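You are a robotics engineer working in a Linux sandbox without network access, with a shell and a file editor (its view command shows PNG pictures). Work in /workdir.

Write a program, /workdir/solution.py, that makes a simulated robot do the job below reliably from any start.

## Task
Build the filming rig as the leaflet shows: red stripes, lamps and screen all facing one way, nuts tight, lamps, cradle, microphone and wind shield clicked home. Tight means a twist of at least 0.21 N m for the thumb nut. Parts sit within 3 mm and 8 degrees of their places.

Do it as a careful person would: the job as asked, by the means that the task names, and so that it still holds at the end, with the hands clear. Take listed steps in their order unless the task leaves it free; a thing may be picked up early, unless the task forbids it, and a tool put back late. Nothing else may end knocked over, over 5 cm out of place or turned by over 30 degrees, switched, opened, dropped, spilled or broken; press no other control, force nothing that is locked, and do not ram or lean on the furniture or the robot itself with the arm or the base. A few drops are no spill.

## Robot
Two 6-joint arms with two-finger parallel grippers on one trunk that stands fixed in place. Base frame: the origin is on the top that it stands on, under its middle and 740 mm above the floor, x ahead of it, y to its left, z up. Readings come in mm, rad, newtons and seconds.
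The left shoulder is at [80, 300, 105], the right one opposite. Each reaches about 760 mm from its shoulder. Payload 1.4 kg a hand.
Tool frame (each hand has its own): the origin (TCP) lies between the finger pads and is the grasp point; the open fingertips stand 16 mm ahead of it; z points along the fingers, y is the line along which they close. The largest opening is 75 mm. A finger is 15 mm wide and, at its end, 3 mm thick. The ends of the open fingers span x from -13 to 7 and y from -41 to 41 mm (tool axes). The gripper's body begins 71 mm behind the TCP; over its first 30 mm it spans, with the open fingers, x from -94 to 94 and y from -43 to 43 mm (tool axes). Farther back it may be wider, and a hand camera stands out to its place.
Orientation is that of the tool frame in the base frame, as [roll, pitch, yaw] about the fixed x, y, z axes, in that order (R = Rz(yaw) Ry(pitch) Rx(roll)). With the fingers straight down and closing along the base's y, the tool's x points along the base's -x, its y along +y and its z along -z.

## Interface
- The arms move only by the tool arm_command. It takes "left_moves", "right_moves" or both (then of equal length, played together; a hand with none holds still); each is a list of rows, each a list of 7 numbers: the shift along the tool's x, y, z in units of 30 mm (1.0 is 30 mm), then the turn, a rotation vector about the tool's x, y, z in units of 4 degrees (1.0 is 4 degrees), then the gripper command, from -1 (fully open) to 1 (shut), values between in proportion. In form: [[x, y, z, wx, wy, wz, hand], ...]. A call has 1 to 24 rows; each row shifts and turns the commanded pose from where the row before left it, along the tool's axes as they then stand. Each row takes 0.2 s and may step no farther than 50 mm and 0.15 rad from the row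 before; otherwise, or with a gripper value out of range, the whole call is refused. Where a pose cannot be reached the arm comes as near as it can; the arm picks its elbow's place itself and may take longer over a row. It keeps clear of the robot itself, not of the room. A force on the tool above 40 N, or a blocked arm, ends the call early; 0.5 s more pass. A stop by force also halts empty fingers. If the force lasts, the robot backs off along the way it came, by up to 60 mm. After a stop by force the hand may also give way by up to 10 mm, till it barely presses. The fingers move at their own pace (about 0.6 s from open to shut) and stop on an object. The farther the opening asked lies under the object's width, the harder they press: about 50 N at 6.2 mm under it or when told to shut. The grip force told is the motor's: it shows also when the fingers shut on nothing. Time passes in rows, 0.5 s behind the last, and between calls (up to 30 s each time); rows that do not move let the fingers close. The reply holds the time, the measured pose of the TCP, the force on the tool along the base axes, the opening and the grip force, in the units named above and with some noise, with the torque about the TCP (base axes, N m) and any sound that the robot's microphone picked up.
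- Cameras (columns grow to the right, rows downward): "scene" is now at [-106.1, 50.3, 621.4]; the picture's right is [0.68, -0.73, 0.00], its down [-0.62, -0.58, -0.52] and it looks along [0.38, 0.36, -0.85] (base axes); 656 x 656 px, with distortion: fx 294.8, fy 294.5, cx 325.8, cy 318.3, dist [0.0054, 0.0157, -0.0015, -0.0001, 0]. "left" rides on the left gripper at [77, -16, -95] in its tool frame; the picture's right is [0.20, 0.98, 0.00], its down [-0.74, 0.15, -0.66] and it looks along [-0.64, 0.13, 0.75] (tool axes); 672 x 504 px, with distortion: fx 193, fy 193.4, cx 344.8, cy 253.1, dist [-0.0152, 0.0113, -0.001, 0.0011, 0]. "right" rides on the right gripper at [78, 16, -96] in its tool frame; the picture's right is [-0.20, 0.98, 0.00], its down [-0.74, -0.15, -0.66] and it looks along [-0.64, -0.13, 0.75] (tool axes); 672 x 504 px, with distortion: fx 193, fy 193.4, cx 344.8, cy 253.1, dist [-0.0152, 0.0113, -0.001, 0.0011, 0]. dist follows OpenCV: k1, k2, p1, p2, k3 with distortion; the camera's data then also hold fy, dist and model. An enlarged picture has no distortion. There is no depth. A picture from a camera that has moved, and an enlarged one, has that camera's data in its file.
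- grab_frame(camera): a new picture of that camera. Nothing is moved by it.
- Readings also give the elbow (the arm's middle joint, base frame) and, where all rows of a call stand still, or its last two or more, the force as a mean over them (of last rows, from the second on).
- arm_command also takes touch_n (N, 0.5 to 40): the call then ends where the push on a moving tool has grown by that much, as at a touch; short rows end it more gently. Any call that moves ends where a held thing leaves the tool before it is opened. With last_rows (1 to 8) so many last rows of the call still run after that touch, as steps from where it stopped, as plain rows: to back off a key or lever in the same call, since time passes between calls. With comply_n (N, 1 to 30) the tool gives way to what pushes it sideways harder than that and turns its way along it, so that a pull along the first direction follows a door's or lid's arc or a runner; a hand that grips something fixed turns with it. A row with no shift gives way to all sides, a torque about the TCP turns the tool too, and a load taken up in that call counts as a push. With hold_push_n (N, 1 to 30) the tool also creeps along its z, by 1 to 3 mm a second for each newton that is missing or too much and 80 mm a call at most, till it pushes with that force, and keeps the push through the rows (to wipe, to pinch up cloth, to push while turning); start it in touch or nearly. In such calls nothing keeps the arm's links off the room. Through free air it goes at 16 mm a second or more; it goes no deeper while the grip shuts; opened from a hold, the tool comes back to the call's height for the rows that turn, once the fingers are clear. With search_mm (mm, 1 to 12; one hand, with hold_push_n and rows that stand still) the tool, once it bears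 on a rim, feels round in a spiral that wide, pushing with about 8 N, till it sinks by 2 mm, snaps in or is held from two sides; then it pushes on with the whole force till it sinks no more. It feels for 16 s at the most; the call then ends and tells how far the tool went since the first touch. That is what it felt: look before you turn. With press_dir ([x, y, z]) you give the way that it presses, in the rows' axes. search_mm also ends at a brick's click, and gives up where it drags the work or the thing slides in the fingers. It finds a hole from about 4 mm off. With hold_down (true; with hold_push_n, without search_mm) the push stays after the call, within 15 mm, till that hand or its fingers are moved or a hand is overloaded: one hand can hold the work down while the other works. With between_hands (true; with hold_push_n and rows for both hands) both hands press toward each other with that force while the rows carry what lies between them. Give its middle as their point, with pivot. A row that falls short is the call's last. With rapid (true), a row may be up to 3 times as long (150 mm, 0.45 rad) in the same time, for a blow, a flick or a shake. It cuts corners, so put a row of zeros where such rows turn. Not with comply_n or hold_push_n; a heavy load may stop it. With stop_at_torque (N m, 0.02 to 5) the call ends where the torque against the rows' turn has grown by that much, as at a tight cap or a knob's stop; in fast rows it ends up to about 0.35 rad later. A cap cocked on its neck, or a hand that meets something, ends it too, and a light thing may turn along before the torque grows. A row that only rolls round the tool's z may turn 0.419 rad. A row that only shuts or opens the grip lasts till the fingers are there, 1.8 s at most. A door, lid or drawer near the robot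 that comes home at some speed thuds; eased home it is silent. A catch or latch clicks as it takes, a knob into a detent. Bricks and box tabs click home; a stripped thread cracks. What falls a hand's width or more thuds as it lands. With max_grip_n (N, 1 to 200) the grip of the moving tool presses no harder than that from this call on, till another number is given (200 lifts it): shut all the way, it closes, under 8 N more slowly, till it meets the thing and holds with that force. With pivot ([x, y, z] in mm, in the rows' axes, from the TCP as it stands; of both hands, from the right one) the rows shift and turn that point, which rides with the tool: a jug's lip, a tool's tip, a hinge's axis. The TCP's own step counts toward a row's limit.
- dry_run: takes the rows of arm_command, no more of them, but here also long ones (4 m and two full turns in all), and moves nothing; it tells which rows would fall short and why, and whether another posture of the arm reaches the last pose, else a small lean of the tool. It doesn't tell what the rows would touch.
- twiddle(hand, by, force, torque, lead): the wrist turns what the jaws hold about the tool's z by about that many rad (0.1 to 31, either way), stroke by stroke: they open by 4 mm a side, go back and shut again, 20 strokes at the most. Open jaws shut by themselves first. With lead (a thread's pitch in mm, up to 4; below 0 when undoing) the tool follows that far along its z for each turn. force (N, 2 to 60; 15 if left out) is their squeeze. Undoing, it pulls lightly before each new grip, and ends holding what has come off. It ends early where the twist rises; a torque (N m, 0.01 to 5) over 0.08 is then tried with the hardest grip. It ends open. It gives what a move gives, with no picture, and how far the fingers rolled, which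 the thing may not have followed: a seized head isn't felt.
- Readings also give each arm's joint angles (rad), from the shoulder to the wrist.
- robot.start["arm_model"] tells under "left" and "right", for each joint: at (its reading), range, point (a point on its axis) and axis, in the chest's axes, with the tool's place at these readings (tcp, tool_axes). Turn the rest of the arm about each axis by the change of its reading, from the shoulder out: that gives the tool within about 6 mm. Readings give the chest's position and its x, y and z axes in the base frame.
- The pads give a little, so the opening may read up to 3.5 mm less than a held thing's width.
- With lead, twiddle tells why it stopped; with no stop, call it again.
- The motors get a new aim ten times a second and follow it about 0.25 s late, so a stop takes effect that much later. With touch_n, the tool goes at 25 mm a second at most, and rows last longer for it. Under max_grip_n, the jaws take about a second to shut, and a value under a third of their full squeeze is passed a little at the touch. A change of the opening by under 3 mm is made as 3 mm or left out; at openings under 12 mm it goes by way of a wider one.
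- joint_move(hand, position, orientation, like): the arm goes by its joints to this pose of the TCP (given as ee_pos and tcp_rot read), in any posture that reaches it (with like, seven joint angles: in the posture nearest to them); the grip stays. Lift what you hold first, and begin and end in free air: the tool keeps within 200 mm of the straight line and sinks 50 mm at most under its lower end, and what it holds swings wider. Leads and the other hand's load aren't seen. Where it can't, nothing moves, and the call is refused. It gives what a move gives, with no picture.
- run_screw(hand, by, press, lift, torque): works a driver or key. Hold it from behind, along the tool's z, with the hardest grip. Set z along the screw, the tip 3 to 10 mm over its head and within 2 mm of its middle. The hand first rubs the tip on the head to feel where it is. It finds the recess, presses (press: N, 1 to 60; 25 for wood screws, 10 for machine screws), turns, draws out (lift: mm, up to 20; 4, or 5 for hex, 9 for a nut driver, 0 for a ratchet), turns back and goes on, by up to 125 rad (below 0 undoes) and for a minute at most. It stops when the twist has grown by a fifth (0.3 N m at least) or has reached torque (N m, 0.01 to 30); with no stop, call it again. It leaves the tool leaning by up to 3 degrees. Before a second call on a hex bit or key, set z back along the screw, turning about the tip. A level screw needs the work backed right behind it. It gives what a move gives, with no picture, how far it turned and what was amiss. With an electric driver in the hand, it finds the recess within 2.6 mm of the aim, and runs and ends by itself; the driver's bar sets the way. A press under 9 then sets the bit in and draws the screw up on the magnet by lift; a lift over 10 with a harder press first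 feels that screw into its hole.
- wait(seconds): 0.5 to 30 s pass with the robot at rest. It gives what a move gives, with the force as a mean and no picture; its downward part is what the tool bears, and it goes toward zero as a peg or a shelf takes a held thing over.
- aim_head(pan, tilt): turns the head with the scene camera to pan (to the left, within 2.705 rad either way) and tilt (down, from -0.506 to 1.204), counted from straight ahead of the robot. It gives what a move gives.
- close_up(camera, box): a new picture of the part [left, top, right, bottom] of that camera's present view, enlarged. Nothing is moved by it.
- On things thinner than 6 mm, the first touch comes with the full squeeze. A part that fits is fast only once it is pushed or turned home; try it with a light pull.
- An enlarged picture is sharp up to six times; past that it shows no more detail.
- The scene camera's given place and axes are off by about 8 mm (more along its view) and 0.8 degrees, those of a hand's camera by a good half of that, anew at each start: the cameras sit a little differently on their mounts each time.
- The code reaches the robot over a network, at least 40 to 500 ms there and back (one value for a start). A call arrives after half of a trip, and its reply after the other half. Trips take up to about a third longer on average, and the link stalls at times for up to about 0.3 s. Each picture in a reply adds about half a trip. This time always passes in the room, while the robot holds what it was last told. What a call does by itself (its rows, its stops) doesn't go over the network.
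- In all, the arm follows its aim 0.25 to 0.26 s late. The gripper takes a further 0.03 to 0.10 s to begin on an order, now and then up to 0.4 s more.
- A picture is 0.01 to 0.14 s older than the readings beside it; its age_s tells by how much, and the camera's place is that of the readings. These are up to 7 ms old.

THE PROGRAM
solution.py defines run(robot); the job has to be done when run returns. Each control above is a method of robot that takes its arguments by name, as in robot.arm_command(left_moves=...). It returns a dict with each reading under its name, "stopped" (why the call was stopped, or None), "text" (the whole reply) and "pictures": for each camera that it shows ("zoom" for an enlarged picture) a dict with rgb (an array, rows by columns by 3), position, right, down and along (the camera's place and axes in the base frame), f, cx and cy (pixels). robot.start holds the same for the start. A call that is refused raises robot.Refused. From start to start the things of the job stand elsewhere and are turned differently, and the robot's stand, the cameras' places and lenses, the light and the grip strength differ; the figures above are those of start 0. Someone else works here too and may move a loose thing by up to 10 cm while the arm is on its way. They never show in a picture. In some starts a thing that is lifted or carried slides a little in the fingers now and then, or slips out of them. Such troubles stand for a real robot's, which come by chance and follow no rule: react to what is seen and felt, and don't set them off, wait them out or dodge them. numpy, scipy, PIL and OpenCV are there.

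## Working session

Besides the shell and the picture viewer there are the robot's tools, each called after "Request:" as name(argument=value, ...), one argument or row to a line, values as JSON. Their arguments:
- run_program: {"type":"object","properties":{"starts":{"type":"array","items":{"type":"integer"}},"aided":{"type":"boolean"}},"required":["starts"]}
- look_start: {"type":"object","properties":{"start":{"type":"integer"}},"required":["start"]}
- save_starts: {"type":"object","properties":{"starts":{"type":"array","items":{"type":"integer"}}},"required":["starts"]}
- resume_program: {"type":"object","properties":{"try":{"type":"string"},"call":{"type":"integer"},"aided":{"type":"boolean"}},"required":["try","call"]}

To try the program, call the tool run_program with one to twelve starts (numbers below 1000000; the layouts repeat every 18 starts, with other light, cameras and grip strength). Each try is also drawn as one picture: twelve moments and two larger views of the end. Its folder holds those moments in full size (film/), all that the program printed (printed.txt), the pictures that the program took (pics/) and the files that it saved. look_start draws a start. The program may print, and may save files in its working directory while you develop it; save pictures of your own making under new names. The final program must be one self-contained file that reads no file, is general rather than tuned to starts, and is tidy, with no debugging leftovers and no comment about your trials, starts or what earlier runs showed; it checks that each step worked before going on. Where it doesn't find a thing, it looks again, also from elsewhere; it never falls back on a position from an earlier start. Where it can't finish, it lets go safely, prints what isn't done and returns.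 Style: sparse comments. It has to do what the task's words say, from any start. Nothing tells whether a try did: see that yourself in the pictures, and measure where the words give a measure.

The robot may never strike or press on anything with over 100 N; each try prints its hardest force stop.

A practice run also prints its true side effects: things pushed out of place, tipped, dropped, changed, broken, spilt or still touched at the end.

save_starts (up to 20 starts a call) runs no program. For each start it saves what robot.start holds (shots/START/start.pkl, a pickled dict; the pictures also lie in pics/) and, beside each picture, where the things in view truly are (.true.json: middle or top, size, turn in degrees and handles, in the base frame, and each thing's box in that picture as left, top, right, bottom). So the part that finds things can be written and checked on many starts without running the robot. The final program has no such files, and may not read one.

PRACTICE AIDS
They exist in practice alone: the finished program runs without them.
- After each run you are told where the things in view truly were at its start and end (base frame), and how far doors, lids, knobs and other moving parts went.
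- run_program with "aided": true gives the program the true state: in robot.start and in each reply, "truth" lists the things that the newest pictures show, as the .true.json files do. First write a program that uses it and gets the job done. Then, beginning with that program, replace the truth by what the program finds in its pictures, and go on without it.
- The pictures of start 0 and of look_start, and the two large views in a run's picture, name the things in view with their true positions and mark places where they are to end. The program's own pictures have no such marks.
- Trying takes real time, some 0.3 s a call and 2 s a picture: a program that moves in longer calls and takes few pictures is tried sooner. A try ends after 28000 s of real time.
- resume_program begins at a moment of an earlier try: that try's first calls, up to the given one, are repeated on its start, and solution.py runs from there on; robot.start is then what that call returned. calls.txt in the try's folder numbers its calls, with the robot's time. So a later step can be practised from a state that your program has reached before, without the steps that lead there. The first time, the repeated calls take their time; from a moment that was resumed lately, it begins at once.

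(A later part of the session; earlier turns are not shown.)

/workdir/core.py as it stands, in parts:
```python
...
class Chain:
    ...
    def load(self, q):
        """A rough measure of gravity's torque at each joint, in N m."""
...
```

```bash
cd /workdir && cat plan_t.py; cat /tmp/lean_t.py; cat runs/038_start2036/solution.py | tail -70; nproc; ls runs | tail -30
```

```text
import sys;sys.path.insert(0,'/workdir')
from dev import *
import json
def setup(n,off=None):
    d=pickle.load(open(f'/workdir/shots/{n}/start.pkl','rb'))
    class F:
        start=d
    B=Builder(F);T={};B.trays=B.lamps[0].parent,B.phone.parent
    for t in json.load(open(f'/workdir/shots/{n}/pics/000_scene.true.json'))['things']: T.setdefault(t['name'],[]).append(frame([*t['centre'][:2],0],yaw=t['yaw']-90))
    B.base.local=T['rig base'][0];B.bar.local=T['cross bar'][0];B.remote.local=T['shutter remote'][0]
    for b,t in zip(B.nuts,T['thumb nut']*2): b.local=t
    B.trays[1].local=T['phone cradle'][0]@frame([5,0,0]);a,b=T['battery pack'];B.trays[0].local=frame((a[:3,3]+b[:3,3])/2,a[:3,:3])@frame([-10,0,0])
    B.shield.local=frame((B.remote.local[:3,3]+B.base.local[:3,3]+[80,-130,0])/2)
    if off is not None: B.left.errors[0]=np.array(off)*DEG
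    B.right_calibrated=True
    return B
hd=lambda T:round(np.arctan2(-T[0,1],T[1,1])/DEG)
def line(w,b,g,pose,tag,t):
    T=pose@g.pose; q=w.joints_for(T)
    print(f'  {tag} {w.side[0]} {b.kind:10s}',g.pose[:3,3].round(),'w',g.width,'drop',g.drop,'at',T[:3,3].round(),'head',hd(T),'lean',round(np.arccos(-T[2,2])/DEG),'room',w.chain.room(q).round(),'self',w.chain.self_gap(q).round(),f'{time.time()-t:.1f}s')
def hold(B,w,b,g): w.grasp=g; b.parent,b.local=w.tool,inv(g.pose)
def plan(B,s,verb):
    b=s.body; t=time.time(); w,g=B.plan_pick(s); verb=verb or w is B.right or not g.final
    if verb: line(w,b,g,b.pose,'pick',t)
    hold(B,w,b,g)
    def ho(giver,body,grasp,pose):
        line(giver,b,giver.grasp,pose,' give',t); line(B.other(giver),b,grasp,pose,' take',t); hold(B,B.other(giver),b,grasp)
    def pd(arm,body): raise Trouble('put down')
    B.hand_over=ho; B.put_down=pd
    w=B.ready_hand(s)
    if verb: line(w,b,w.grasp,s.pose,'  set',t)
VERB='-v' in sys.argv; KINDS=[a for a in sys.argv if a in PARTS]
if __name__=='__main__':
  for a in [x for x in sys.argv[1:] if ':' in x]:
    n,off=map(int,a.split(':'));B=setup(n,(0,0,0,off,0,0) if off<10 else np.random.default_rng(off+100*n).normal(size=6)*(2,1.5,1.5,2.5,2,2));print('start',a,B.base.local[:3,3])
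    for s in B.steps():
        try: plan(B,s,VERB or s.body.kind in KINDS)
        except Trouble as e: print('  FAIL',s.body.kind,e)
        s.body.parent,s.body.local=s.parent,s.local
import sys;sys.path.insert(0,'/workdir')
from plan_t import *
import multiprocessing as mp, io, contextlib
def one(a):
    n,off=a; out=io.StringIO()
    with contextlib.redirect_stdout(out):
        B=setup(n,(0,0,0,off,0,0) if off<10 else np.random.default_rng(off+100*n).normal(size=6)*(2,1.5,1.5,2.5,2,2))
        for s in B.steps():
            if s.body.kind in KINDS:
                try:
                    plan(B,s,False); w=B.holder(s.body); g=w.grasp; txt=''
                    for h in (s.part.entry+s.part.rim+2,s.part.entry,(s.part.entry+g.drop)/2,g.drop):
                        T=s.goal(w,h); q=w.joints_for(T); d=between(s.pose,T@s.body.local)[3:]/DEG
                        txt+=f' | h{h:.0f} lean {d[0]:.1f},{d[1]:.1f} room {w.chain.room(q)[0]:.0f} self {w.chain.self_gap(q)[0]:.0f}'
                    T=s.pose@g.pose
                    print(f'{n}:{off} {w.side[0]} {s.body.kind} y{s.pose[1,3]:.0f} w{g.width} z{g.pose[2,3]:.0f} drop{g.drop} head{hd(T)} tilt{np.arccos(-T[2,2])/DEG:.0f}'+txt)
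                except Trouble as e: print(n,off,'FAIL',s.body.kind,e)
            s.body.parent,s.body.local=s.parent,s.local
if __name__=='__main__':
    jobs=[tuple(map(int,x.split(':'))) for x in sys.argv[1:] if ':' in x]
    with mp.Pool(4) as p:
        for t in p.imap(one,jobs): print(t,end='')
import sys; sys.path.insert(0,'/workdir')
from dev import *
def run(robot):
    quiet(); R=Proxy(robot); hook(R); B=Builder(R)
    learn=Arm.learn
    def learn2(s,*a):
        try: learn(s,*a)
        finally:
            seat=STATE.get('seat'); held=seat is not None and seat.body.parent is s.tool and norm(seat.offset())<130
            print('      learn q',(s.q/DEG).round(1),'target-q',((s.target-s.q)/DEG).round(1),'trim',s.trim[:3].round(1),(s.trim[3:]/DEG).round(1),'sags',s.sags,*(('OFF',seat.offset().round(1)) if held else ()))
    Arm.learn=learn2
    try:
        B.survey(); steps=list(B.steps()); near=B.base.pose[1,3]<350
        PARTS['battery'].grasps=[g for g in PARTS['battery'].grasps if g.width<20 or not near]
        for k in (3,4,5,10,12) if near else (3,4,5,8,10):
            seat=STATE['seat']=steps[k]
            if k==10 and not near:
                PARTS['lamp'].grasps=[g for g in PARTS['lamp'].grasps if g.pose[0,2]>0.62 and g.pose[2,3]>55]
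            if k==12:
                checkpoint(B,'before battery')
                lower=Builder.lower; left=[2]
                def lower2(B,arm,seat):
                    r=lower(B,arm,seat); print('   LOWER',r)
                    if r and left[0]: left[0]-=1; seat.misses-=1; return False
                    return r
                Builder.lower=lower2
            B.install(seat,tries=2 if k==12 else 4); checkpoint(B,f'{k} {seat.body.kind} done')
        loud('finished')
    except Exception:
        print(traceback.format_exc()); loud(traceback.format_exc()[-200:])
    save(R)
2
036_start2003
036_start2004
036_start2005
036_start2006
036_start2007
036_start2008
036_start2009
036_start2010
036_start2011
036_start2012
036_start2013
037_start2014
037_start2015
037_start2016
037_start2017
037_start2018
037_start2019
037_start2032
037_start2033
037_start2034
037_start2035
037_start2036
037_start2037
038_start2014
038_start2016
038_start2018
038_start2033
038_start2036
038_start2037
038_start2054
```

```bash
cd /workdir && for d in runs/038_start*; do echo $d; grep -h "learn q" $d/dev.txt | sed 's/.*learn q \[\([^]]*\)\].*/\1/' | awk '{if($4>m)m=$4} END{print "max J4",m}'; done; python3 - <<'E'
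import pickle,numpy as np
d=pickle.load(open('/workdir/shots/2/start.pkl','rb'))
print(np.degrees(d['arm_model']['left']['range']).round(1))
E
grep -n "learn q" runs/038_start2036/dev.txt | tail -60; ls runs/037_start2036; head -5 runs/037_start2036/calls.txt
```

```text
runs/038_start2014
max J4 86.7
runs/038_start2016
max J4 87.1
runs/038_start2018
max J4 87.4
runs/038_start2033
max J4 87.7
runs/038_start2036
max J4 87.4
runs/038_start2037
max J4 86.6
runs/038_start2054
max J4 87.5
[[-148.  173.]
 [ -88.  118.]
 [   0.    0.]
 [   2.  175.]
 [ -88.   88.]
 [   2.  178.]
 [-118.  118.]]
35:      learn q [-58.4   9.3 109.1  35.   89.2  -6.9] target-q [-0.2  0.3 -0.5  0.4 -0.1  0.1] trim [ 0.1  0.2 -0.5] [-0.1 -0.1 -0.1] sags False
37:      learn q [-58.5   9.3 109.   35.   89.2  -7. ] target-q [-0.1  0.2 -0.5  0.3 -0.1  0.1] trim [-0.  1. -0.] [-0.2 -0.1  0.1] sags False
40:      learn q [-58.6   8.7 102.9  42.7  88.9  -6.8] target-q [-0.1 -0.4 -0.7  0.5 -0.1 -0.1] trim [0.3 1.  4.3] [ 0.4 -0.3 -0. ] sags False
45:      learn q [ 36.8 -31.7 109.9  80.6 102.4  34.2] target-q [-0.1 -0.5  1.2 -1.3 -0.5 -0.1] trim [ 1.  -0.3  2. ] [-0.1 -0.5 -0.1] sags False
49:      learn q [ 37.2 -32.7 113.1  77.9 102.7  34.3] target-q [-0.4  0.1  0.3 -0.5 -0.2 -0.2] trim [ 2.1 -0.5  1. ] [-0.2 -0.5  0. ] sags False OFF [ -1.3  -0.5 118.5]
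53:      learn q [ 36.9 -33.  114.3  76.8 102.7  34. ] target-q [ 0.  -0.1  0.1 -0.1 -0.1  0.1] trim [ 2.1 -0.8  0.9] [-0.3 -0.5  0.1] sags False OFF [ -0.3   0.5 114.2]
57:      learn q [ 36.9 -33.2 114.8  76.4 102.7  34. ] target-q [-0.1 -0.2  0.1 -0.1 -0.   0.1] trim [ 1.9 -0.7  0.8] [-0.4 -0.5  0.2] sags False OFF [ -0.    0.2 112.2]
83:      learn q [-63.3  28.4  67.6  66.5  90.1 -12.1] target-q [-0.1  0.3 -0.   0.3 -0.2  0.2] trim [-0.4 -0.5 -1.3] [-0.4 -0.   0.2] sags False
86:      learn q [-63.4  29.   69.7  65.1  89.4 -12. ] target-q [ 0.1 -0.3  0.3 -0.5 -0.1  0.2] trim [ 0.4 -0.3 -0.8] [-0.1 -0.2  0.2] sags False
91:      learn q [-63.5  29.1  79.6  54.5  89.4 -12. ] target-q [-0.   0.   0.4 -0.3 -0.1  0. ] trim [ 0.3 -0.6 -2.2] [-0.2 -0.3  0.2] sags False
96:      learn q [-63.5  29.   81.1  53.3  89.5 -12. ] target-q [-0.1  0.1 -0.2  0.  -0.2 -0. ] trim [ 0.4 -0.2 -2.2] [-0.3 -0.4  0.2] sags False
99:      learn q [-63.5  29.1  74.2  60.6  89.4 -11.8] target-q [-0.  -0.5 -0.4  0.4 -0.1 -0.1] trim [-0.  -0.1  3.5] [ 0.2 -0.2 -0.1] sags False
102:      learn q [-32.6 -25.5 106.1  84.3  96.   25.8] target-q [-0.3  0.2  1.2 -0.5 -0.3 -0.3] trim [-0.6 -0.3 -0.4] [-0.2  0.2 -0.2] sags False
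106:      learn q [-33.1 -25.8 109.7  82.3  95.8  25.6] target-q [-0.5 -0.3  0.2 -0.5 -0.5 -0.4] trim [ 0.   0.2 -0.2] [-0.2 -0.3 -0.2] sags False OFF [ -1.7  -0.  117.1]
110:      learn q [-33.6 -25.8 110.5  81.3  95.5  25.3] target-q [-0.2 -0.3  0.1 -0.3 -0.2 -0.2] trim [ 0.3  0.4 -0.1] [-0.1 -0.6 -0.2] sags False OFF [ -0.8  -0.2 114. ]
114:      learn q [-33.8 -26.5 111.1  80.6  95.   24.8] target-q [ 0.3  0.3 -0.2  0.2  0.4  0.2] trim [ 0.4  0.4 -0. ] [-0.1 -0.3 -0.2] sags False OFF [  0.3  -0.2 111.9]
137:      learn q [  7.3  14.9 104.8  54.5  90.7 -78.4] target-q [ 0.1  0.4 -0.1 -0.3 -0.  -0.3] trim [ 1.1 -0.7 -1.4] [ 0.   0.  -0.3] sags False
141:      learn q [  7.8  15.7 106.5  52.   90.6 -78.8] target-q [ 0.1  0.2 -0.1  0.3 -0.2  0.3] trim [ 0.2 -1.3 -2.2] [-0.1  0.3 -0.1] sags False
147:      learn q [  7.9  16.9 108.   49.8  90.4 -78.6] target-q [ 0.  -0.   0.1 -0.1 -0.   0.2] trim [ 0.2 -1.5 -2.3] [-0.1  0.3 -0. ] sags False
153:      learn q [  8.   17.4 108.2  49.   90.4 -78.5] target-q [-0.1 -0.2  0.4 -0.2 -0.2  0.2] trim [-0.9 -1.4 -2.9] [-0.2  0.3  0.2] sags False
155:      learn q [  8.   17.5 108.4  49.   90.4 -78.1] target-q [-0.1 -0.3  0.3 -0.2 -0.1 -0.2] trim [-1.1 -1.3 -2.4] [-0.3  0.2  0.1] sags False
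158:      learn q [  8.   17.2 106.9  52.3  90.2 -78.1] target-q [-0.  -1.4 -1.1  0.9  0.1 -0. ] trim [ 2.9 -0.1  8.8] [-0.1 -1.1  0. ] sags False
160:      learn q [  8.   16.9 105.5  54.2  90.2 -78.1] target-q [ 0.  -0.4 -0.1  0.3 -0.   0. ] trim [ 2.6 -0.1 10.6] [-0.1 -1.3  0. ] sags False
164:      learn q [ 23.6 -32.  117.3  87.4  90.5 -67.7] target-q [-0.3 -0.1  1.9 -1.1  0.6  0. ] trim [2.6 1.8 5.4] [ 0.5 -1.   0.3] sags False OFF [-1.3 -3.6 52.9]
168:      learn q [ 21.9 -30.9 120.   85.6  90.5 -68.7] target-q [ 0.1 -0.   0.7 -0.5  0.3 -0.2] trim [3.  2.2 3.7] [ 0.7 -1.   0.1] sags False OFF [-0.7 -0.6 39.6]
173:      learn q [ 22.  -31.  121.2  84.6  90.7 -68.8] target-q [ 0.  -0.2  0.2 -0.1  0.1  0. ] trim [3.  2.4 3.4] [ 0.8 -1.1  0. ] sags False OFF [-0.  -0.3 34.5]
178:      learn q [ 22.  -31.1 121.9  84.1  90.7 -68.8] target-q [ 0.1 -0.2  0.  -0.1  0.1 -0. ] trim [3.1 2.3 3.6] [ 0.7 -1.3 -0. ] sags False OFF [-0.3  0.1 31.8]
195:      learn q [75.9 27.7 71.5 74.5 89.5 76.7] target-q [ 0.   0.6 -0.7  0.2 -0.1  0.1] trim [-0.1 -1.4 -0.6] [0.1 0.1 0. ] sags False
199:      learn q [75.8 27.9 73.  72.4 89.5 76.8] target-q [-0.1  0.1  0.2 -0.1  0.1  0.2] trim [ 0.5 -1.  -2. ] [0.3 0.1 0.2] sags False
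204:      learn q [75.7 28.5 80.7 64.3 89.5 77. ] target-q [-0.  -0.2  0.5 -0.3  0.2  0.2] trim [ 0.9 -0.4 -2.4] [ 0.3 -0.1  0.4] sags False
209:      learn q [75.8 28.6 81.9 63.3 89.9 77.5] target-q [-0.2 -0.2  0.2 -0.1 -0.2 -0.2] trim [ 1.6 -0.1 -1.7] [0.1 0.  0.4] sags False
211:      learn q [75.8 28.6 81.9 63.3 89.9 77.4] target-q [-0.2 -0.2  0.1 -0.1 -0.2 -0.2] trim [ 2.1  0.1 -1. ] [-0.   0.1  0.3] sags False
214:      learn q [75.7 28.5 76.6 69.1 89.7 77.3] target-q [-0.  -0.6 -0.6  0.6  0.   0.1] trim [0.3 0.  4.6] [-0.4 -0.1  0.1] sags False
218:      learn q [ 40.5 -11.4 102.   83.8  90.1  39.4] target-q [-0.2 -0.3  1.  -0.5  0.1 -0.6] trim [0.3 1.5 2.3] [-0.2 -0.1 -0.1] sags False OFF [ 0.5 -1.4 31.3]
222:      learn q [ 40.1 -12.2 105.   81.5  90.4  38.9] target-q [ 0.1  0.2  0.3 -0.4  0.1  0.1] trim [0.6 1.1 0.8] [-0.1 -0.1 -0.1] sags False OFF [-0.4  0.3 21.1]
226:      learn q [ 40.1 -12.2 106.1  80.5  90.4  38.8] target-q [ 0.1  0.1  0.1 -0.1  0.   0.1] trim [0.6 0.9 0.4] [-0.  -0.1 -0.1] sags False OFF [ 0.1  0.3 16.5]
230:      learn q [ 40.1 -12.2 107.   79.9  90.3  38.7] target-q [ 0.2  0.  -0.2  0.1  0.1  0.3] trim [0.6 0.4 1. ] [-0.  -0.1 -0.1] sags False OFF [-0.2  0.7 13.3]
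243:      learn q [ 69.1   3.9 106.   49.1  85.6 -17.5] target-q [ 0.1  0.4  0.3 -0.2 -0.1 -0. ] trim [-0.5  0.2 -2.3] [ 0.3  0.1 -0.1] sags False
246:      learn q [ 69.4   4.9 107.7  47.4  85.5 -17.5] target-q [-0.  -0.1  0.2 -0.4 -0.2  0. ] trim [-0.7 -0.3 -2.4] [ 0.1  0.2 -0.1] sags False
251:      learn q [ 69.5   5.5 111.3  42.9  85.3 -17.3] target-q [ 0.  -0.   0.1 -0.2  0.1 -0.1] trim [-0.4 -0.5 -2.7] [-0.   0.1 -0.2] sags False
256:      learn q [ 69.5   5.7 112.1  41.9  85.3 -17.3] target-q [ 0.1  0.   0.  -0.1  0.1  0. ] trim [-0.4 -0.6 -2.8] [ 0.   0.  -0.2] sags False
259:      learn q [ 69.5   4.8 105.9  49.5  85.3 -17.4] target-q [ 0.1 -0.5 -0.3  0.2  0.2  0.1] trim [ 0.3 -0.5  3.2] [-0.4 -0.2  0.1] sags False
262:      learn q [ 52.9 -21.7  93.2  85.6  80.2 -36.9] target-q [0.5 0.1 0.7 0.9 1.  0.3] trim [-1.   2.8 -0.1] [1.  0.  0.2] sags False OFF [ 1.9 -7.  58.4]
266:      learn q [ 52.4 -19.7  94.8  85.6  80.9 -37.5] target-q [ 0.  -0.1  0.2  0.8 -0.3 -0.2] trim [-3.   4.5 -0.9] [ 1.3  0.5 -0. ] sags False OFF [ 3.5 -2.9 45.7]
270:      learn q [ 52.7 -19.2  95.1  85.6  81.  -37.3] target-q [ 0.1 -0.1  0.   0.8  0.   0.3] trim [-4.8  6.5 -1.1] [1.7 0.8 0.1] sags False OFF [ 2.9 -3.2 42.1]
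274:      learn q [ 53.2 -19.2  95.7  85.7  81.1 -37.1] target-q [-0.3  0.2 -0.3  0.7 -0.2  0. ] trim [-5.3  7.6 -1. ] [2.  1.2 0.3] sags False OFF [ 1.2 -1.9 39.6]
276:      learn q [ 53.1 -19.1  95.7  85.7  81.  -37.2] target-q [-0.2  0.2 -0.3  0.6 -0.1  0.1] trim [-5.8  8.7 -0.8] [2.2 1.4 0.5] sags False OFF [ 1.1 -1.9 39.5]
278:      learn q [ 53.1 -19.1  95.9  85.7  81.2 -36.8] target-q [-0.2  0.1 -0.5  0.6 -0.2 -0.2] trim [-6.1  9.5  0.2] [2.3 1.6 0.4] sags False OFF [ 0.8 -1.1 38.4]
280:      learn q [ 53.1 -19.1  95.9  85.7  81.2 -36.8] target-q [-0.2  0.1 -0.5  0.6 -0.2 -0.2] trim [-6.4 10.3  1.3] [2.4 1.8 0.4] sags False OFF [ 0.8 -1.1 38.4]
288:      learn q [ 53.1 -20.4  96.3  85.7  81.4 -36.4] target-q [-0.3  0.5 -1.4  0.7 -0.4 -0.8] trim [-5.8  9.7  4.4] [2.1 1.8 0. ] sags False OFF [-0.8  1.3 40.7]
292:      learn q [ 53.  -20.4  96.3  85.6  81.4 -36.9] target-q [-0.3  0.6 -1.   0.5 -0.5 -0.4] trim [-5.3  8.8  6. ] [ 2.1  2.  -0.2] sags False OFF [-0.3  1.5 39.7]
296:      learn q [ 53.  -20.4  96.3  85.6  81.4 -37. ] target-q [-0.3  1.4 -1.   0.8 -0.4 -0.3] trim [-4.2  7.8  5.7] [ 2.6  2.6 -0.2] sags False OFF [-0.5  1.  39.8]
298:      learn q [ 52.7 -19.6  95.9  85.7  81.  -37.4] target-q [-0.   0.5 -0.6  0.7  0.   0.1] trim [-4.5  8.2  6.2] [ 2.9  2.9 -0.1] sags False OFF [ 0.7 -1.  39.1]
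300:      learn q [ 52.7 -19.5  95.9  85.7  81.  -37.4] target-q [-0.   0.5 -0.6  0.7  0.   0.1] trim [-4.7  8.5  6.5] [3.3 3.2 0. ] sags False OFF [ 0.7 -1.  39.2]
302:      learn q [ 52.8 -19.3  95.9  85.6  81.  -37.4] target-q [-0.1  0.3 -0.6  0.7  0.   0.1] trim [-5.   9.4  7.3] [3.6 3.4 0.2] sags False OFF [ 0.8 -1.5 38.7]
312:      learn q [ 52.9 -20.6  93.   85.6  81.5 -36.6] target-q [-0.2 -0.4 -0.3  0.8 -0.3 -0.4] trim [-1.5  1.9  1.3] [-0.1  0.1 -0.2] sags False OFF [ 5.4 -5.8 55. ]
314:      learn q [ 52.7 -22.6  93.9  85.6  80.9 -37.2] target-q [-0.1  0.3  0.2  0.8  0.  -0.1] trim [-2.5  3.6 -0.6] [ 0.7  0.6 -0.2] sags False OFF [ 1.5 -2.8 56.4]
318:      learn q [ 52.4 -20.6  95.2  85.6  80.3 -37.7] target-q [ 0.1  0.5 -0.3  0.8  0.5  0.3] trim [-2.7  5.  -1.3] [1.4 0.9 0.1] sags False OFF [-0.  -2.4 45.6]
322:      learn q [ 52.4 -20.   95.3  85.7  80.5 -37.7] target-q [0.3 0.1 0.1 0.5 0.3 0.2] trim [-3.8  6.4 -2.1] [1.9 1.1 0.1] sags False OFF [ 1.1 -2.2 43. ]
326:      learn q [ 53.  -19.3  96.1  85.7  81.2 -37.2] target-q [-0.2  0.1 -0.7  0.7 -0.3 -0.1] trim [-4.3  7.  -0.5] [1.9 1.3 0.1] sags False OFF [ 0.5 -0.2 37.6]
calls.txt
film
film.png
pics
printed.txt
solution.py
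1 1.8 s joint_move
2 5.6 s arm_command
3 6.9 s wait
4 8.1 s wait
5 8.3 s grab_frame
```

```bash
cd /workdir && cat dev.py; ls runs/038_start2036; grep -n "" runs/038_start2036/dev.txt | sed -n 258,312p | cut -c1-220
```

```text
"""Dev harness: logs replies, draws fits, compares with truth."""
import sys,os,pickle,time,traceback
sys.path.insert(0,'/workdir')
import core
from core import *
np.set_printoptions(precision=2,suppress=True,linewidth=190)
class Proxy:
    def __init__(s,robot): s._r=robot; s.start=robot.start; s.Refused=robot.Refused; s.n=0; s.log=[]; s.truth={}; s.npic=0; s.times={}; s.note(robot.start)
    def note(s,r):
        if r.get('truth'): s.last_truth=r['truth']
    def __getattr__(s,k):
        if k.startswith('_'): raise AttributeError(k)
        f=getattr(s._r,k)
        def call(**kw):
            s.n+=1; t=time.time()
            try: r=f(**kw)
            except s.Refused as e: s.n-=1; print(f'   [{s.n}] REFUSED',k,str(e)[:300]); raise
            s.note(r); s.times[k]=s.times.get(k,np.zeros(2))+(1,time.time()-t)
            if r.get('pictures'): s.npic+=1
            s.log.append((k,kw,r))
            if r.get('stopped') : print(f'   [{s.n}] STOP',r['stopped'])
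            for key in r:
                if 'sound' in key or 'heard' in key: print(f'   [{s.n}] SOUND',key,r[key])
            return r
        return call
class Replay:
    class Refused(Exception): pass
    def __init__(s,path): s.start,s.rec=pickle.load(open(path,'rb')); s.i=0
    def __getattr__(s,k):
        if k.startswith('_'): raise AttributeError(k)
        def call(**kw):
            if s.i>=len(s.rec): raise SystemExit('end of log')
            if k=='wait' and s.rec[s.i][0]!='wait':
                STATE['R'].n-=1; return next(r for _,_,r in s.rec[s.i-1::-1] if 'left_ee_pos' in r)
            kk,_,r=s.rec[s.i]; s.i+=1
            if kk!=k: raise SystemExit(f'diverged at {s.i}: {k} vs {kk}')
            return r
        return call
def overlay(world,view,bodies,s=1):
    im=(255*np.clip(view.rgb*0.8,0,1)**(1/1.4)).astype('u1')
    if s!=1: im=cv2.resize(im,None,fx=s,fy=s,interpolation=cv2.INTER_CUBIC)
    bl=[b for b in world.known() if b is not view.camera]
    if bodies:
        e=Edges(view,bodies,bl,most=4000)
        if len(e.uv):
            e.measure(np.full(len(e.uv),4.)); ag=e.match(np.zeros(len(e.uv)),np.maximum(1.0,0.4*view.f[0]/e.depth))[1]
            for (u,v),a in zip((e.uv+.5)*s-.5,ag):
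                cv2.circle(im,(int(u*16),int(v*16)),11,(0,255,0) if a>.3 else (255,0,255),-1,cv2.LINE_AA,4)
    return im
STATE={'view':None,'R':None,'world':None,'out':'.','verbose':True}
def flush():
    v=STATE['view']
    if v is not None:
        w=STATE['world']
        im=overlay(w,v,[b for b in w.known() if b.kind not in('camera','tool')])
        cv2.imwrite(f"{STATE['out']}/ov{v.n:04d}.jpg",im[:,:,::-1],[1,90]); STATE['view']=None
def hook(R):
    STATE['R']=R
    if getattr(core,'_hooked',0): return
    core._hooked=1
    pic=Eye.picture
    def picture(s,*a,**k):
        flush(); v=pic(s,*a,**k); v.n=STATE['R'].n; STATE['view']=v; STATE['world']=s.world; return v
    Eye.picture=picture
    take=Arm.take
    def take2(s,r): flush(); take(s,r)
    Arm.take=take2
    play=Arm.play
    def play2(s,*a,**k):
        try: play(s,*a,**k)
        finally:
            seat=STATE.get('seat'); who='/'.join(f.name for f in traceback.extract_stack()[-4:-1])
            held=seat is not None and seat.body.parent is s.tool and norm(seat.offset())<130
            print(f'  [{STATE["R"].n}] t{s.reply["time_s"]:.0f} {who} at',s.pose[:3,3].round(),'F',np.round(s.reply[s.side+'_force']),'gap',s.gap,s.squeeze,*(('OFF',seat.offset().round(1),(between(seat.pose,seat.body.pose)[3:]/DEG).round(1)) if held else ()),*extra(s.reply))
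    Arm.play=play2
    fit=Eye.fit
    def fit2(s,view,bodies,*a,**k):
        b=bodies[0]; rel=inv(view.pose)@b.pose; t=time.time(); r=fit(s,view,bodies,*a,**k)
        d=between(b.pose,view.pose@rel)
        seat=STATE.get('seat')
        if r==r and (STATE['verbose']>1 or r<.45 or seat is not None and b in (seat.body.root,seat.body,seat.parent.root)): print(f'   [{getattr(view,"n",0)}] fit {b.kind}+{len(bodies)-1} {r:.2f} moved {-d[:3].round(1)} {norm(d[3:])/DEG:.1f}deg {time.time()-t:.1f}s')
        return r
    Eye.fit=fit2
    agreement=Eye.agreement
    def agreement2(s,view,body):
        r=agreement(s,view,body); print(f'   [{getattr(view,"n",0)}] agreement {body.kind} {r:.2f}'); return r
    Eye.agreement=agreement2
    twist=Arm.twist
    def twist2(s,*a):
        r=twist(s,*a); print(f'      twist {r:.2f} torque',s.reply[s.side+'_torque']); return r
    Arm.twist=twist2
    find=Eye.find
    def find2(s,view,body,*a,**k):
        t=time.time(); r=find(s,view,body,*a,**k)
        if r or STATE['verbose']>1: print(f'   [{getattr(view,"n",0)}] find {body.kind} {r}',body.pose[:3,3].round() if r else '',round(yaw_of(body.pose)) if r else '',f'{time.time()-t:.1f}s')
        return r
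    Eye.find=find2
def save(R,name='log.pkl'):
    flush(); pickle.dump((R.start,R.log),open(name,'wb'))
def report(B):
    for l in B.world.limbs: print('errors',l.errors[0]/DEG,l.errors[1]/DEG,l.errors[3]*[1,1,1,57,57,57],l.camera.local[:3,3])
    T=inv(B.base.pose) if B.base.local is not None else np.eye(4)
    for b in B.standing(): print('  ',b.kind,None if b.local is None else ((T@b.pose)[:3,3].round(1),float(round(yaw_of(T@b.pose),1))))
def quiet():
    STATE['stdout']=sys.stdout; sys.stdout=open('dev.txt','w',buffering=1)
def loud(*a):
    print(*a)
    if STATE.get('stdout') is not None: print(*a,file=STATE['stdout'])
class Pk(pickle.Pickler):
    def persistent_id(s,o):
        if isinstance(o,Proxy): return 'robot'
        if isinstance(o,Shape):
            for k,v in SHAPES.items():
                if v is o: return k
def checkpoint(B,tag):
    flush(); R=STATE['R']
    with open(f'ck{R.n:04d}.pkl','wb') as f: Pk(f).dump(B)
    print(f'== [{R.n}] t={max(a.reply["time_s"] for a in B.world.limbs):.0f} {tag}')
def restore(R,run,n):
    import glob
    u=pickle.Unpickler(open(glob.glob(f'/workdir/runs/{run}*')[0]+f'/ck{n:04d}.pkl','rb')) if False else None
    class U(pickle.Unpickler):
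        def persistent_load(s,k): return R if k=='robot' else SHAPES[k]
    R.n=n
    d=glob.glob(f'/workdir/runs/{run}*')[0]; B=U(open(d+f'/ck{n:04d}.pkl','rb')).load()
    if not hasattr(B,'head'):
        for a,e in B.eyes.items(): e.robot,e.name=R,a.side
        keep=R.start; R.start=pickle.load(open(d+'/log.pkl','rb'))[0]
        B.head=Eye(R,B.world,'scene',B.world.add('head',None,pose_of(R.start['pictures']['scene']),8,0.8)); R.start=keep
        B.world.loosen(B.head.camera,0,(0,0,3),frame(B.left.chain.foot))
    for a in B.arms:
        a.settled=False
        if not hasattr(a,'sags'): a.sags=False
        if not hasattr(a,'snags'): a.errand,a.snags=a.pose,[]
    return B
def extra(r): return [l for l in r['text'].split('\n') if l and not l.startswith(('left_','right_','chest','head','time','left joints','right joints','truth'))]
def st(a,tag=''):
    print(f'  [{STATE["R"].n}] t{a.reply["time_s"]:.0f} {tag} read',a.read[:3,3].round(1),'lead',between(a.read,a.aim)[:3].round(1),'F',a.reply[a.side+'_force'],'gap',a.gap,*extra(a.reply))
def rel(body,seat):
    d=between(seat,body.pose); return d[:3].round(2),(d[3:]/DEG).round(1)
def offline(run,n):
    """Builder from checkpoint n with a replay of the later calls."""
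    import glob
    d=glob.glob(f'/workdir/runs/{run}*')[0]; rp=Replay(d+'/log.pkl'); R=Proxy(rp)
    first=int(open(d+'/first.txt').read()) if os.path.exists(d+'/first.txt') else 0
    os.makedirs('/tmp/ov',exist_ok=True); STATE['out']='/tmp/ov'; hook(R)
    B=restore(R,run,n); rp.i=n-first
    for a in B.arms: a.settled=False
    return B,R
def feed(B,R,upto,look=None):
    """Feeds logged replies to the world without planning; look(view) is called for each picture."""
    rp=R._r
    while R.n<upto and rp.i<len(rp.rec):
        k,kw,r=rp.rec[rp.i]; a=B.right if ('right_moves' in kw or kw.get('camera')=='right' or kw.get('hand')=='right') else B.left
        if k=='wait':
            r=R.wait(**kw)
            for a in B.arms: a.take(r); a.settled=True
        elif kw.get('camera')=='scene': B.look_with_head(B.phone)
        elif k in('grab_frame','close_up'):
            (look or B.look)(a,None if k=='grab_frame' else np.zeros((1,3)))
        else: a.take(getattr(R,k)(**kw))
calls.txt
ck0081.pkl
ck0129.pkl
ck0175.pkl
ck0214.pkl
dev.txt
film
film.png
log.pkl
ov0005.jpg
ov0009.jpg
ov0014.jpg
ov0018.jpg
ov0022.jpg
ov0027.jpg
ov0031.jpg
ov0034.jpg
ov0037.jpg
ov0045.jpg
ov0052.jpg
ov0055.jpg
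ov0058.jpg
ov0080.jpg
ov0081.jpg
ov0087.jpg
ov0090.jpg
ov0093.jpg
ov0099.jpg
ov0103.jpg
ov0106.jpg
ov0109.jpg
ov0128.jpg
ov0129.jpg
ov0135.jpg
ov0138.jpg
ov0141.jpg
ov0151.jpg
ov0155.jpg
ov0158.jpg
ov0161.jpg
ov0174.jpg
ov0175.jpg
ov0180.jpg
ov0183.jpg
ov0186.jpg
ov0194.jpg
ov0198.jpg
ov0201.jpg
ov0204.jpg
ov0214.jpg
ov0219.jpg
ov0222.jpg
ov0225.jpg
ov0231.jpg
ov0235.jpg
ov0238.jpg
ov0241.jpg
ov0257.jpg
ov0260.jpg
ov0281.jpg
ov0284.jpg
ov0287.jpg
pics
printed.txt
solution.py
258:  [229] t401 rise/move/follow at [164.  13.  87.] F [ 0.  1. -2.] gap 11.1 59.0
259:      learn q [ 69.5   4.8 105.9  49.5  85.3 -17.4] target-q [ 0.1 -0.5 -0.3  0.2  0.2  0.1] trim [ 0.3 -0.5  3.2] [-0.4 -0.2  0.1] sags False
260:   [231] fit battery+0 0.68 moved [ 0.1  0.  -0.1] 0.2deg 0.2s
261:  [233] t410 set_in/approach/travel at [157. 161. 238.] F [2. 0. 1.] gap 11.1 58.5 OFF [ 1.9 -7.1 58.4] [-4.9 -2.3 -0.2]
262:      learn q [ 52.9 -21.7  93.2  85.6  80.2 -36.9] target-q [0.5 0.1 0.7 0.9 1.  0.3] trim [-1.   2.8 -0.1] [1.  0.  0.2] sags False OFF [ 1.9 -7.  58.4]
263:   [235] fit base+4 0.75 moved [0.1 1.  0.3] 0.1deg 0.3s
264:   [235] fit battery+0 0.77 moved [-0.   0.1 -0.2] 0.2deg 0.1s
265:  [236] t413 line_up/move/follow at [162. 162. 226.] F [-1.  0. -1.] gap 11.1 58.9 OFF [ 3.5 -2.8 45.7] [-1.7 -1.5  0.3]
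266:      learn q [ 52.4 -19.7  94.8  85.6  80.9 -37.5] target-q [ 0.  -0.1  0.2  0.8 -0.3 -0.2] trim [-3.   4.5 -0.9] [ 1.3  0.5 -0. ] sags False OFF [ 3.5 -2.9 45.7]
267:   [238] fit base+4 0.78 moved [-0.1  0.3  0.2] 0.0deg 0.2s
268:   [238] fit battery+0 0.75 moved [ 0.  -0.2  0. ] 0.2deg 0.2s
269:  [239] t417 line_up/move/follow at [161. 161. 222.] F [ 0.  0. -2.] gap 11.1 59.5 OFF [ 2.7 -3.1 42.1] [-0.9 -0.6 -0.2]
270:      learn q [ 52.7 -19.2  95.1  85.6  81.  -37.3] target-q [ 0.1 -0.1  0.   0.8  0.   0.3] trim [-4.8  6.5 -1.1] [1.7 0.8 0.1] sags False OFF [ 2.9 -3.2 42.1]
271:   [241] fit base+4 0.71 moved [ 0.1 -0.1  0. ] 0.0deg 0.3s
272:   [241] fit battery+0 0.74 moved [ 0.  -0.1 -0. ] 0.1deg 0.2s
273:  [242] t421 line_up/move/follow at [160. 162. 220.] F [ 0.  0. -1.] gap 11.1 58.8 OFF [ 1.  -1.8 39.5] [-0.4 -0.4 -0.2]
274:      learn q [ 53.2 -19.2  95.7  85.7  81.1 -37.1] target-q [-0.3  0.2 -0.3  0.7 -0.2  0. ] trim [-5.3  7.6 -1. ] [2.  1.2 0.3] sags False OFF [ 1.2 -1.9 39.6]
275:  [244] t423 line_up/move/follow at [160. 162. 220.] F [ 1. -0. -0.] gap 11.1 59.0 OFF [ 1.1 -1.9 39.6] [-0.4 -0.4 -0.3]
276:      learn q [ 53.1 -19.1  95.7  85.7  81.  -37.2] target-q [-0.2  0.2 -0.3  0.6 -0.1  0.1] trim [-5.8  8.7 -0.8] [2.2 1.4 0.5] sags False OFF [ 1.1 -1.9 39.5]
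277:  [246] t425 line_up/move/follow at [160. 163. 219.] F [-0. -1. -1.] gap 11.1 59.2 OFF [ 1.2 -1.  38.4] [-0.1 -0.4  0.1]
278:      learn q [ 53.1 -19.1  95.9  85.7  81.2 -36.8] target-q [-0.2  0.1 -0.5  0.6 -0.2 -0.2] trim [-6.1  9.5  0.2] [2.3 1.6 0.4] sags False OFF [ 0.8 -1.1 38.4]
279:  [248] t427 line_up/move/follow at [159. 162. 219.] F [ 1. -0.  0.] gap 11.1 58.7 OFF [ 0.8 -1.1 38.4] [-0.1 -0.3  0. ]
280:      learn q [ 53.1 -19.1  95.9  85.7  81.2 -36.8] target-q [-0.2  0.1 -0.5  0.6 -0.2 -0.2] trim [-6.4 10.3  1.3] [2.4 1.8 0.4] sags False OFF [ 0.8 -1.1 38.4]
281:  [250] t431 lower/move/follow at [154. 169. 209.] F [-0. -0.  2.] gap 11.1 58.2 OFF [-5.4  6.9 28.1] [1.3 0.9 0.2]
282:  [251] t432 lower/move/follow at [152. 169. 206.] F [ 1. -0. 11.] gap 11.1 59.3 OFF [-6.9  5.1 25.6] [-0.4 -0.1  0.3]
283:  [252] t437 lower2/lower/follow at [153. 169. 207.] F [-1. -1. 10.] gap 11.1 59.1 OFF [-5.5  5.9 26. ] [-0.1 -0.   0.4]
284:  [253] t441 lower2/lower/follow at [153. 169. 206.] F [-0. -1. 10.] gap 11.1 58.9 OFF [-5.5  6.  25.9] [ 0.  -0.1  0.4]
285:  [254] t445 lower2/lower/follow at [154. 170. 207.] F [0. 0. 9.] gap 11.1 58.7 OFF [-4.7  6.3 26.7] [-0.  -0.2  0.4]
286:   LOWER False
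287:  [255] t447 line_up/move/follow at [157. 165. 221.] F [-1.  1. -2.] gap 11.1 59.3 OFF [-0.9  1.3 40.7] [-0.8 -0.8  0.5]
288:      learn q [ 53.1 -20.4  96.3  85.7  81.4 -36.4] target-q [-0.3  0.5 -1.4  0.7 -0.4 -0.8] trim [-5.8  9.7  4.4] [2.1 1.8 0. ] sags False OFF [-0.8  1.3 40.7]
289:   [257] fit base+4 0.72 moved [0.6 0.2 0.4] 0.1deg 0.2s
290:   [257] fit battery+0 0.73 moved [0.  0.1 0. ] 0.1deg 0.1s
291:  [258] t450 line_up/move/follow at [158. 165. 220.] F [-1.  0. -2.] gap 11.1 59.2 OFF [-0.3  1.4 39.6] [-0.7 -0.9  0.1]
292:      learn q [ 53.  -20.4  96.3  85.6  81.4 -36.9] target-q [-0.3  0.6 -1.   0.5 -0.5 -0.4] trim [-5.3  8.8  6. ] [ 2.1  2.  -0.2] sags False OFF [-0.3  1.5 39.7]
293:   [260] fit base+4 0.75 moved [-0.   0.2  0.1] 0.0deg 0.2s
294:   [260] fit battery+0 0.73 moved [ 0.  0. -0.] 0.0deg 0.1s
295:  [261] t454 line_up/move/follow at [157. 165. 220.] F [-0.  0. -1.] gap 11.1 59.4 OFF [-0.5  1.  39.7] [-0.7 -0.9  0. ]
296:      learn q [ 53.  -20.4  96.3  85.6  81.4 -37. ] target-q [-0.3  1.4 -1.   0.8 -0.4 -0.3] trim [-4.2  7.8  5.7] [ 2.6  2.6 -0.2] sags False OFF [-0.5  1.  39.8]
297:  [263] t456 line_up/move/follow at [159. 163. 220.] F [-2.  0. -2.] gap 11.1 59.0 OFF [ 0.6 -0.9 39.1] [-0.5 -0.4 -0.2]
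298:      learn q [ 52.7 -19.6  95.9  85.7  81.  -37.4] target-q [-0.   0.5 -0.6  0.7  0.   0.1] trim [-4.5  8.2  6.2] [ 2.9  2.9 -0.1] sags False OFF [ 0.7 -1.  39.1]
299:  [265] t459 line_up/move/follow at [159. 163. 220.] F [-0.  0. -2.] gap 11.1 59.5 OFF [ 0.7 -1.  39.1] [-0.5 -0.4 -0.2]
300:      learn q [ 52.7 -19.5  95.9  85.7  81.  -37.4] target-q [-0.   0.5 -0.6  0.7  0.   0.1] trim [-4.7  8.5  6.5] [3.3 3.2 0. ] sags False OFF [ 0.7 -1.  39.2]
301:  [267] t461 line_up/move/follow at [159. 162. 219.] F [-1.  0. -1.] gap 11.1 58.8 OFF [ 0.8 -1.5 38.7] [-0.4 -0.3 -0.3]
302:      learn q [ 52.8 -19.3  95.9  85.6  81.  -37.4] target-q [-0.1  0.3 -0.6  0.7  0.   0.1] trim [-5.   9.4  7.3] [3.6 3.4 0.2] sags False OFF [ 0.8 -1.5 38.7]
303:  [269] t464 lower/move/follow at [155. 167. 209.] F [ 0. -1. -1.] gap 11.1 59.3 OFF [-4.4  4.6 28.8] [1.2 1.2 0.3]
304:  [270] t466 lower/move/follow at [153. 168. 207.] F [ 0. -0.  8.] gap 11.1 58.9 OFF [-5.8  5.  26.3] [0.2 0.6 0.3]
305:  [271] t470 lower2/lower/follow at [154. 168. 207.] F [-1. -0.  6.] gap 11.1 58.7 OFF [-5.8  4.7 26.6] [0.5 0.9 0.2]
306:  [272] t474 lower2/lower/follow at [154. 168. 207.] F [ 0. -1.  6.] gap 11.1 58.8 OFF [-5.6  4.7 26.3] [0.6 0.7 0.4]
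307:  [273] t478 lower2/lower/follow at [154. 169. 207.] F [-1. -0.  7.] gap 11.1 59.2 OFF [-5.6  5.7 26.5] [0.3 0.8 0.3]
308:   LOWER False
309:  [275] t481 line_up/move/follow at [159. 163. 222.] F [ 1. -1.  2.] gap 11.1 59.0 OFF [ 1.4 -1.1 41.7] [-1.1 -1.1  0.2]
310:Trouble with the battery: a pose is out of reach.
311:  [276] t482 rise/move/follow at [161. 160. 235.] F [ 0.  0. -2.] gap 11.1 58.8 OFF [ 5.3 -6.  55.1] [-3.5 -3.   0.4]
312:      learn q [ 52.9 -20.6  93.   85.6  81.5 -36.6] target-q [-0.2 -0.4 -0.3  0.8 -0.3 -0.4] trim [-1.5  1.9  1.3] [-0.1  0.1 -0.2] sags False OFF [ 5.4 -5.8 55. ]
```

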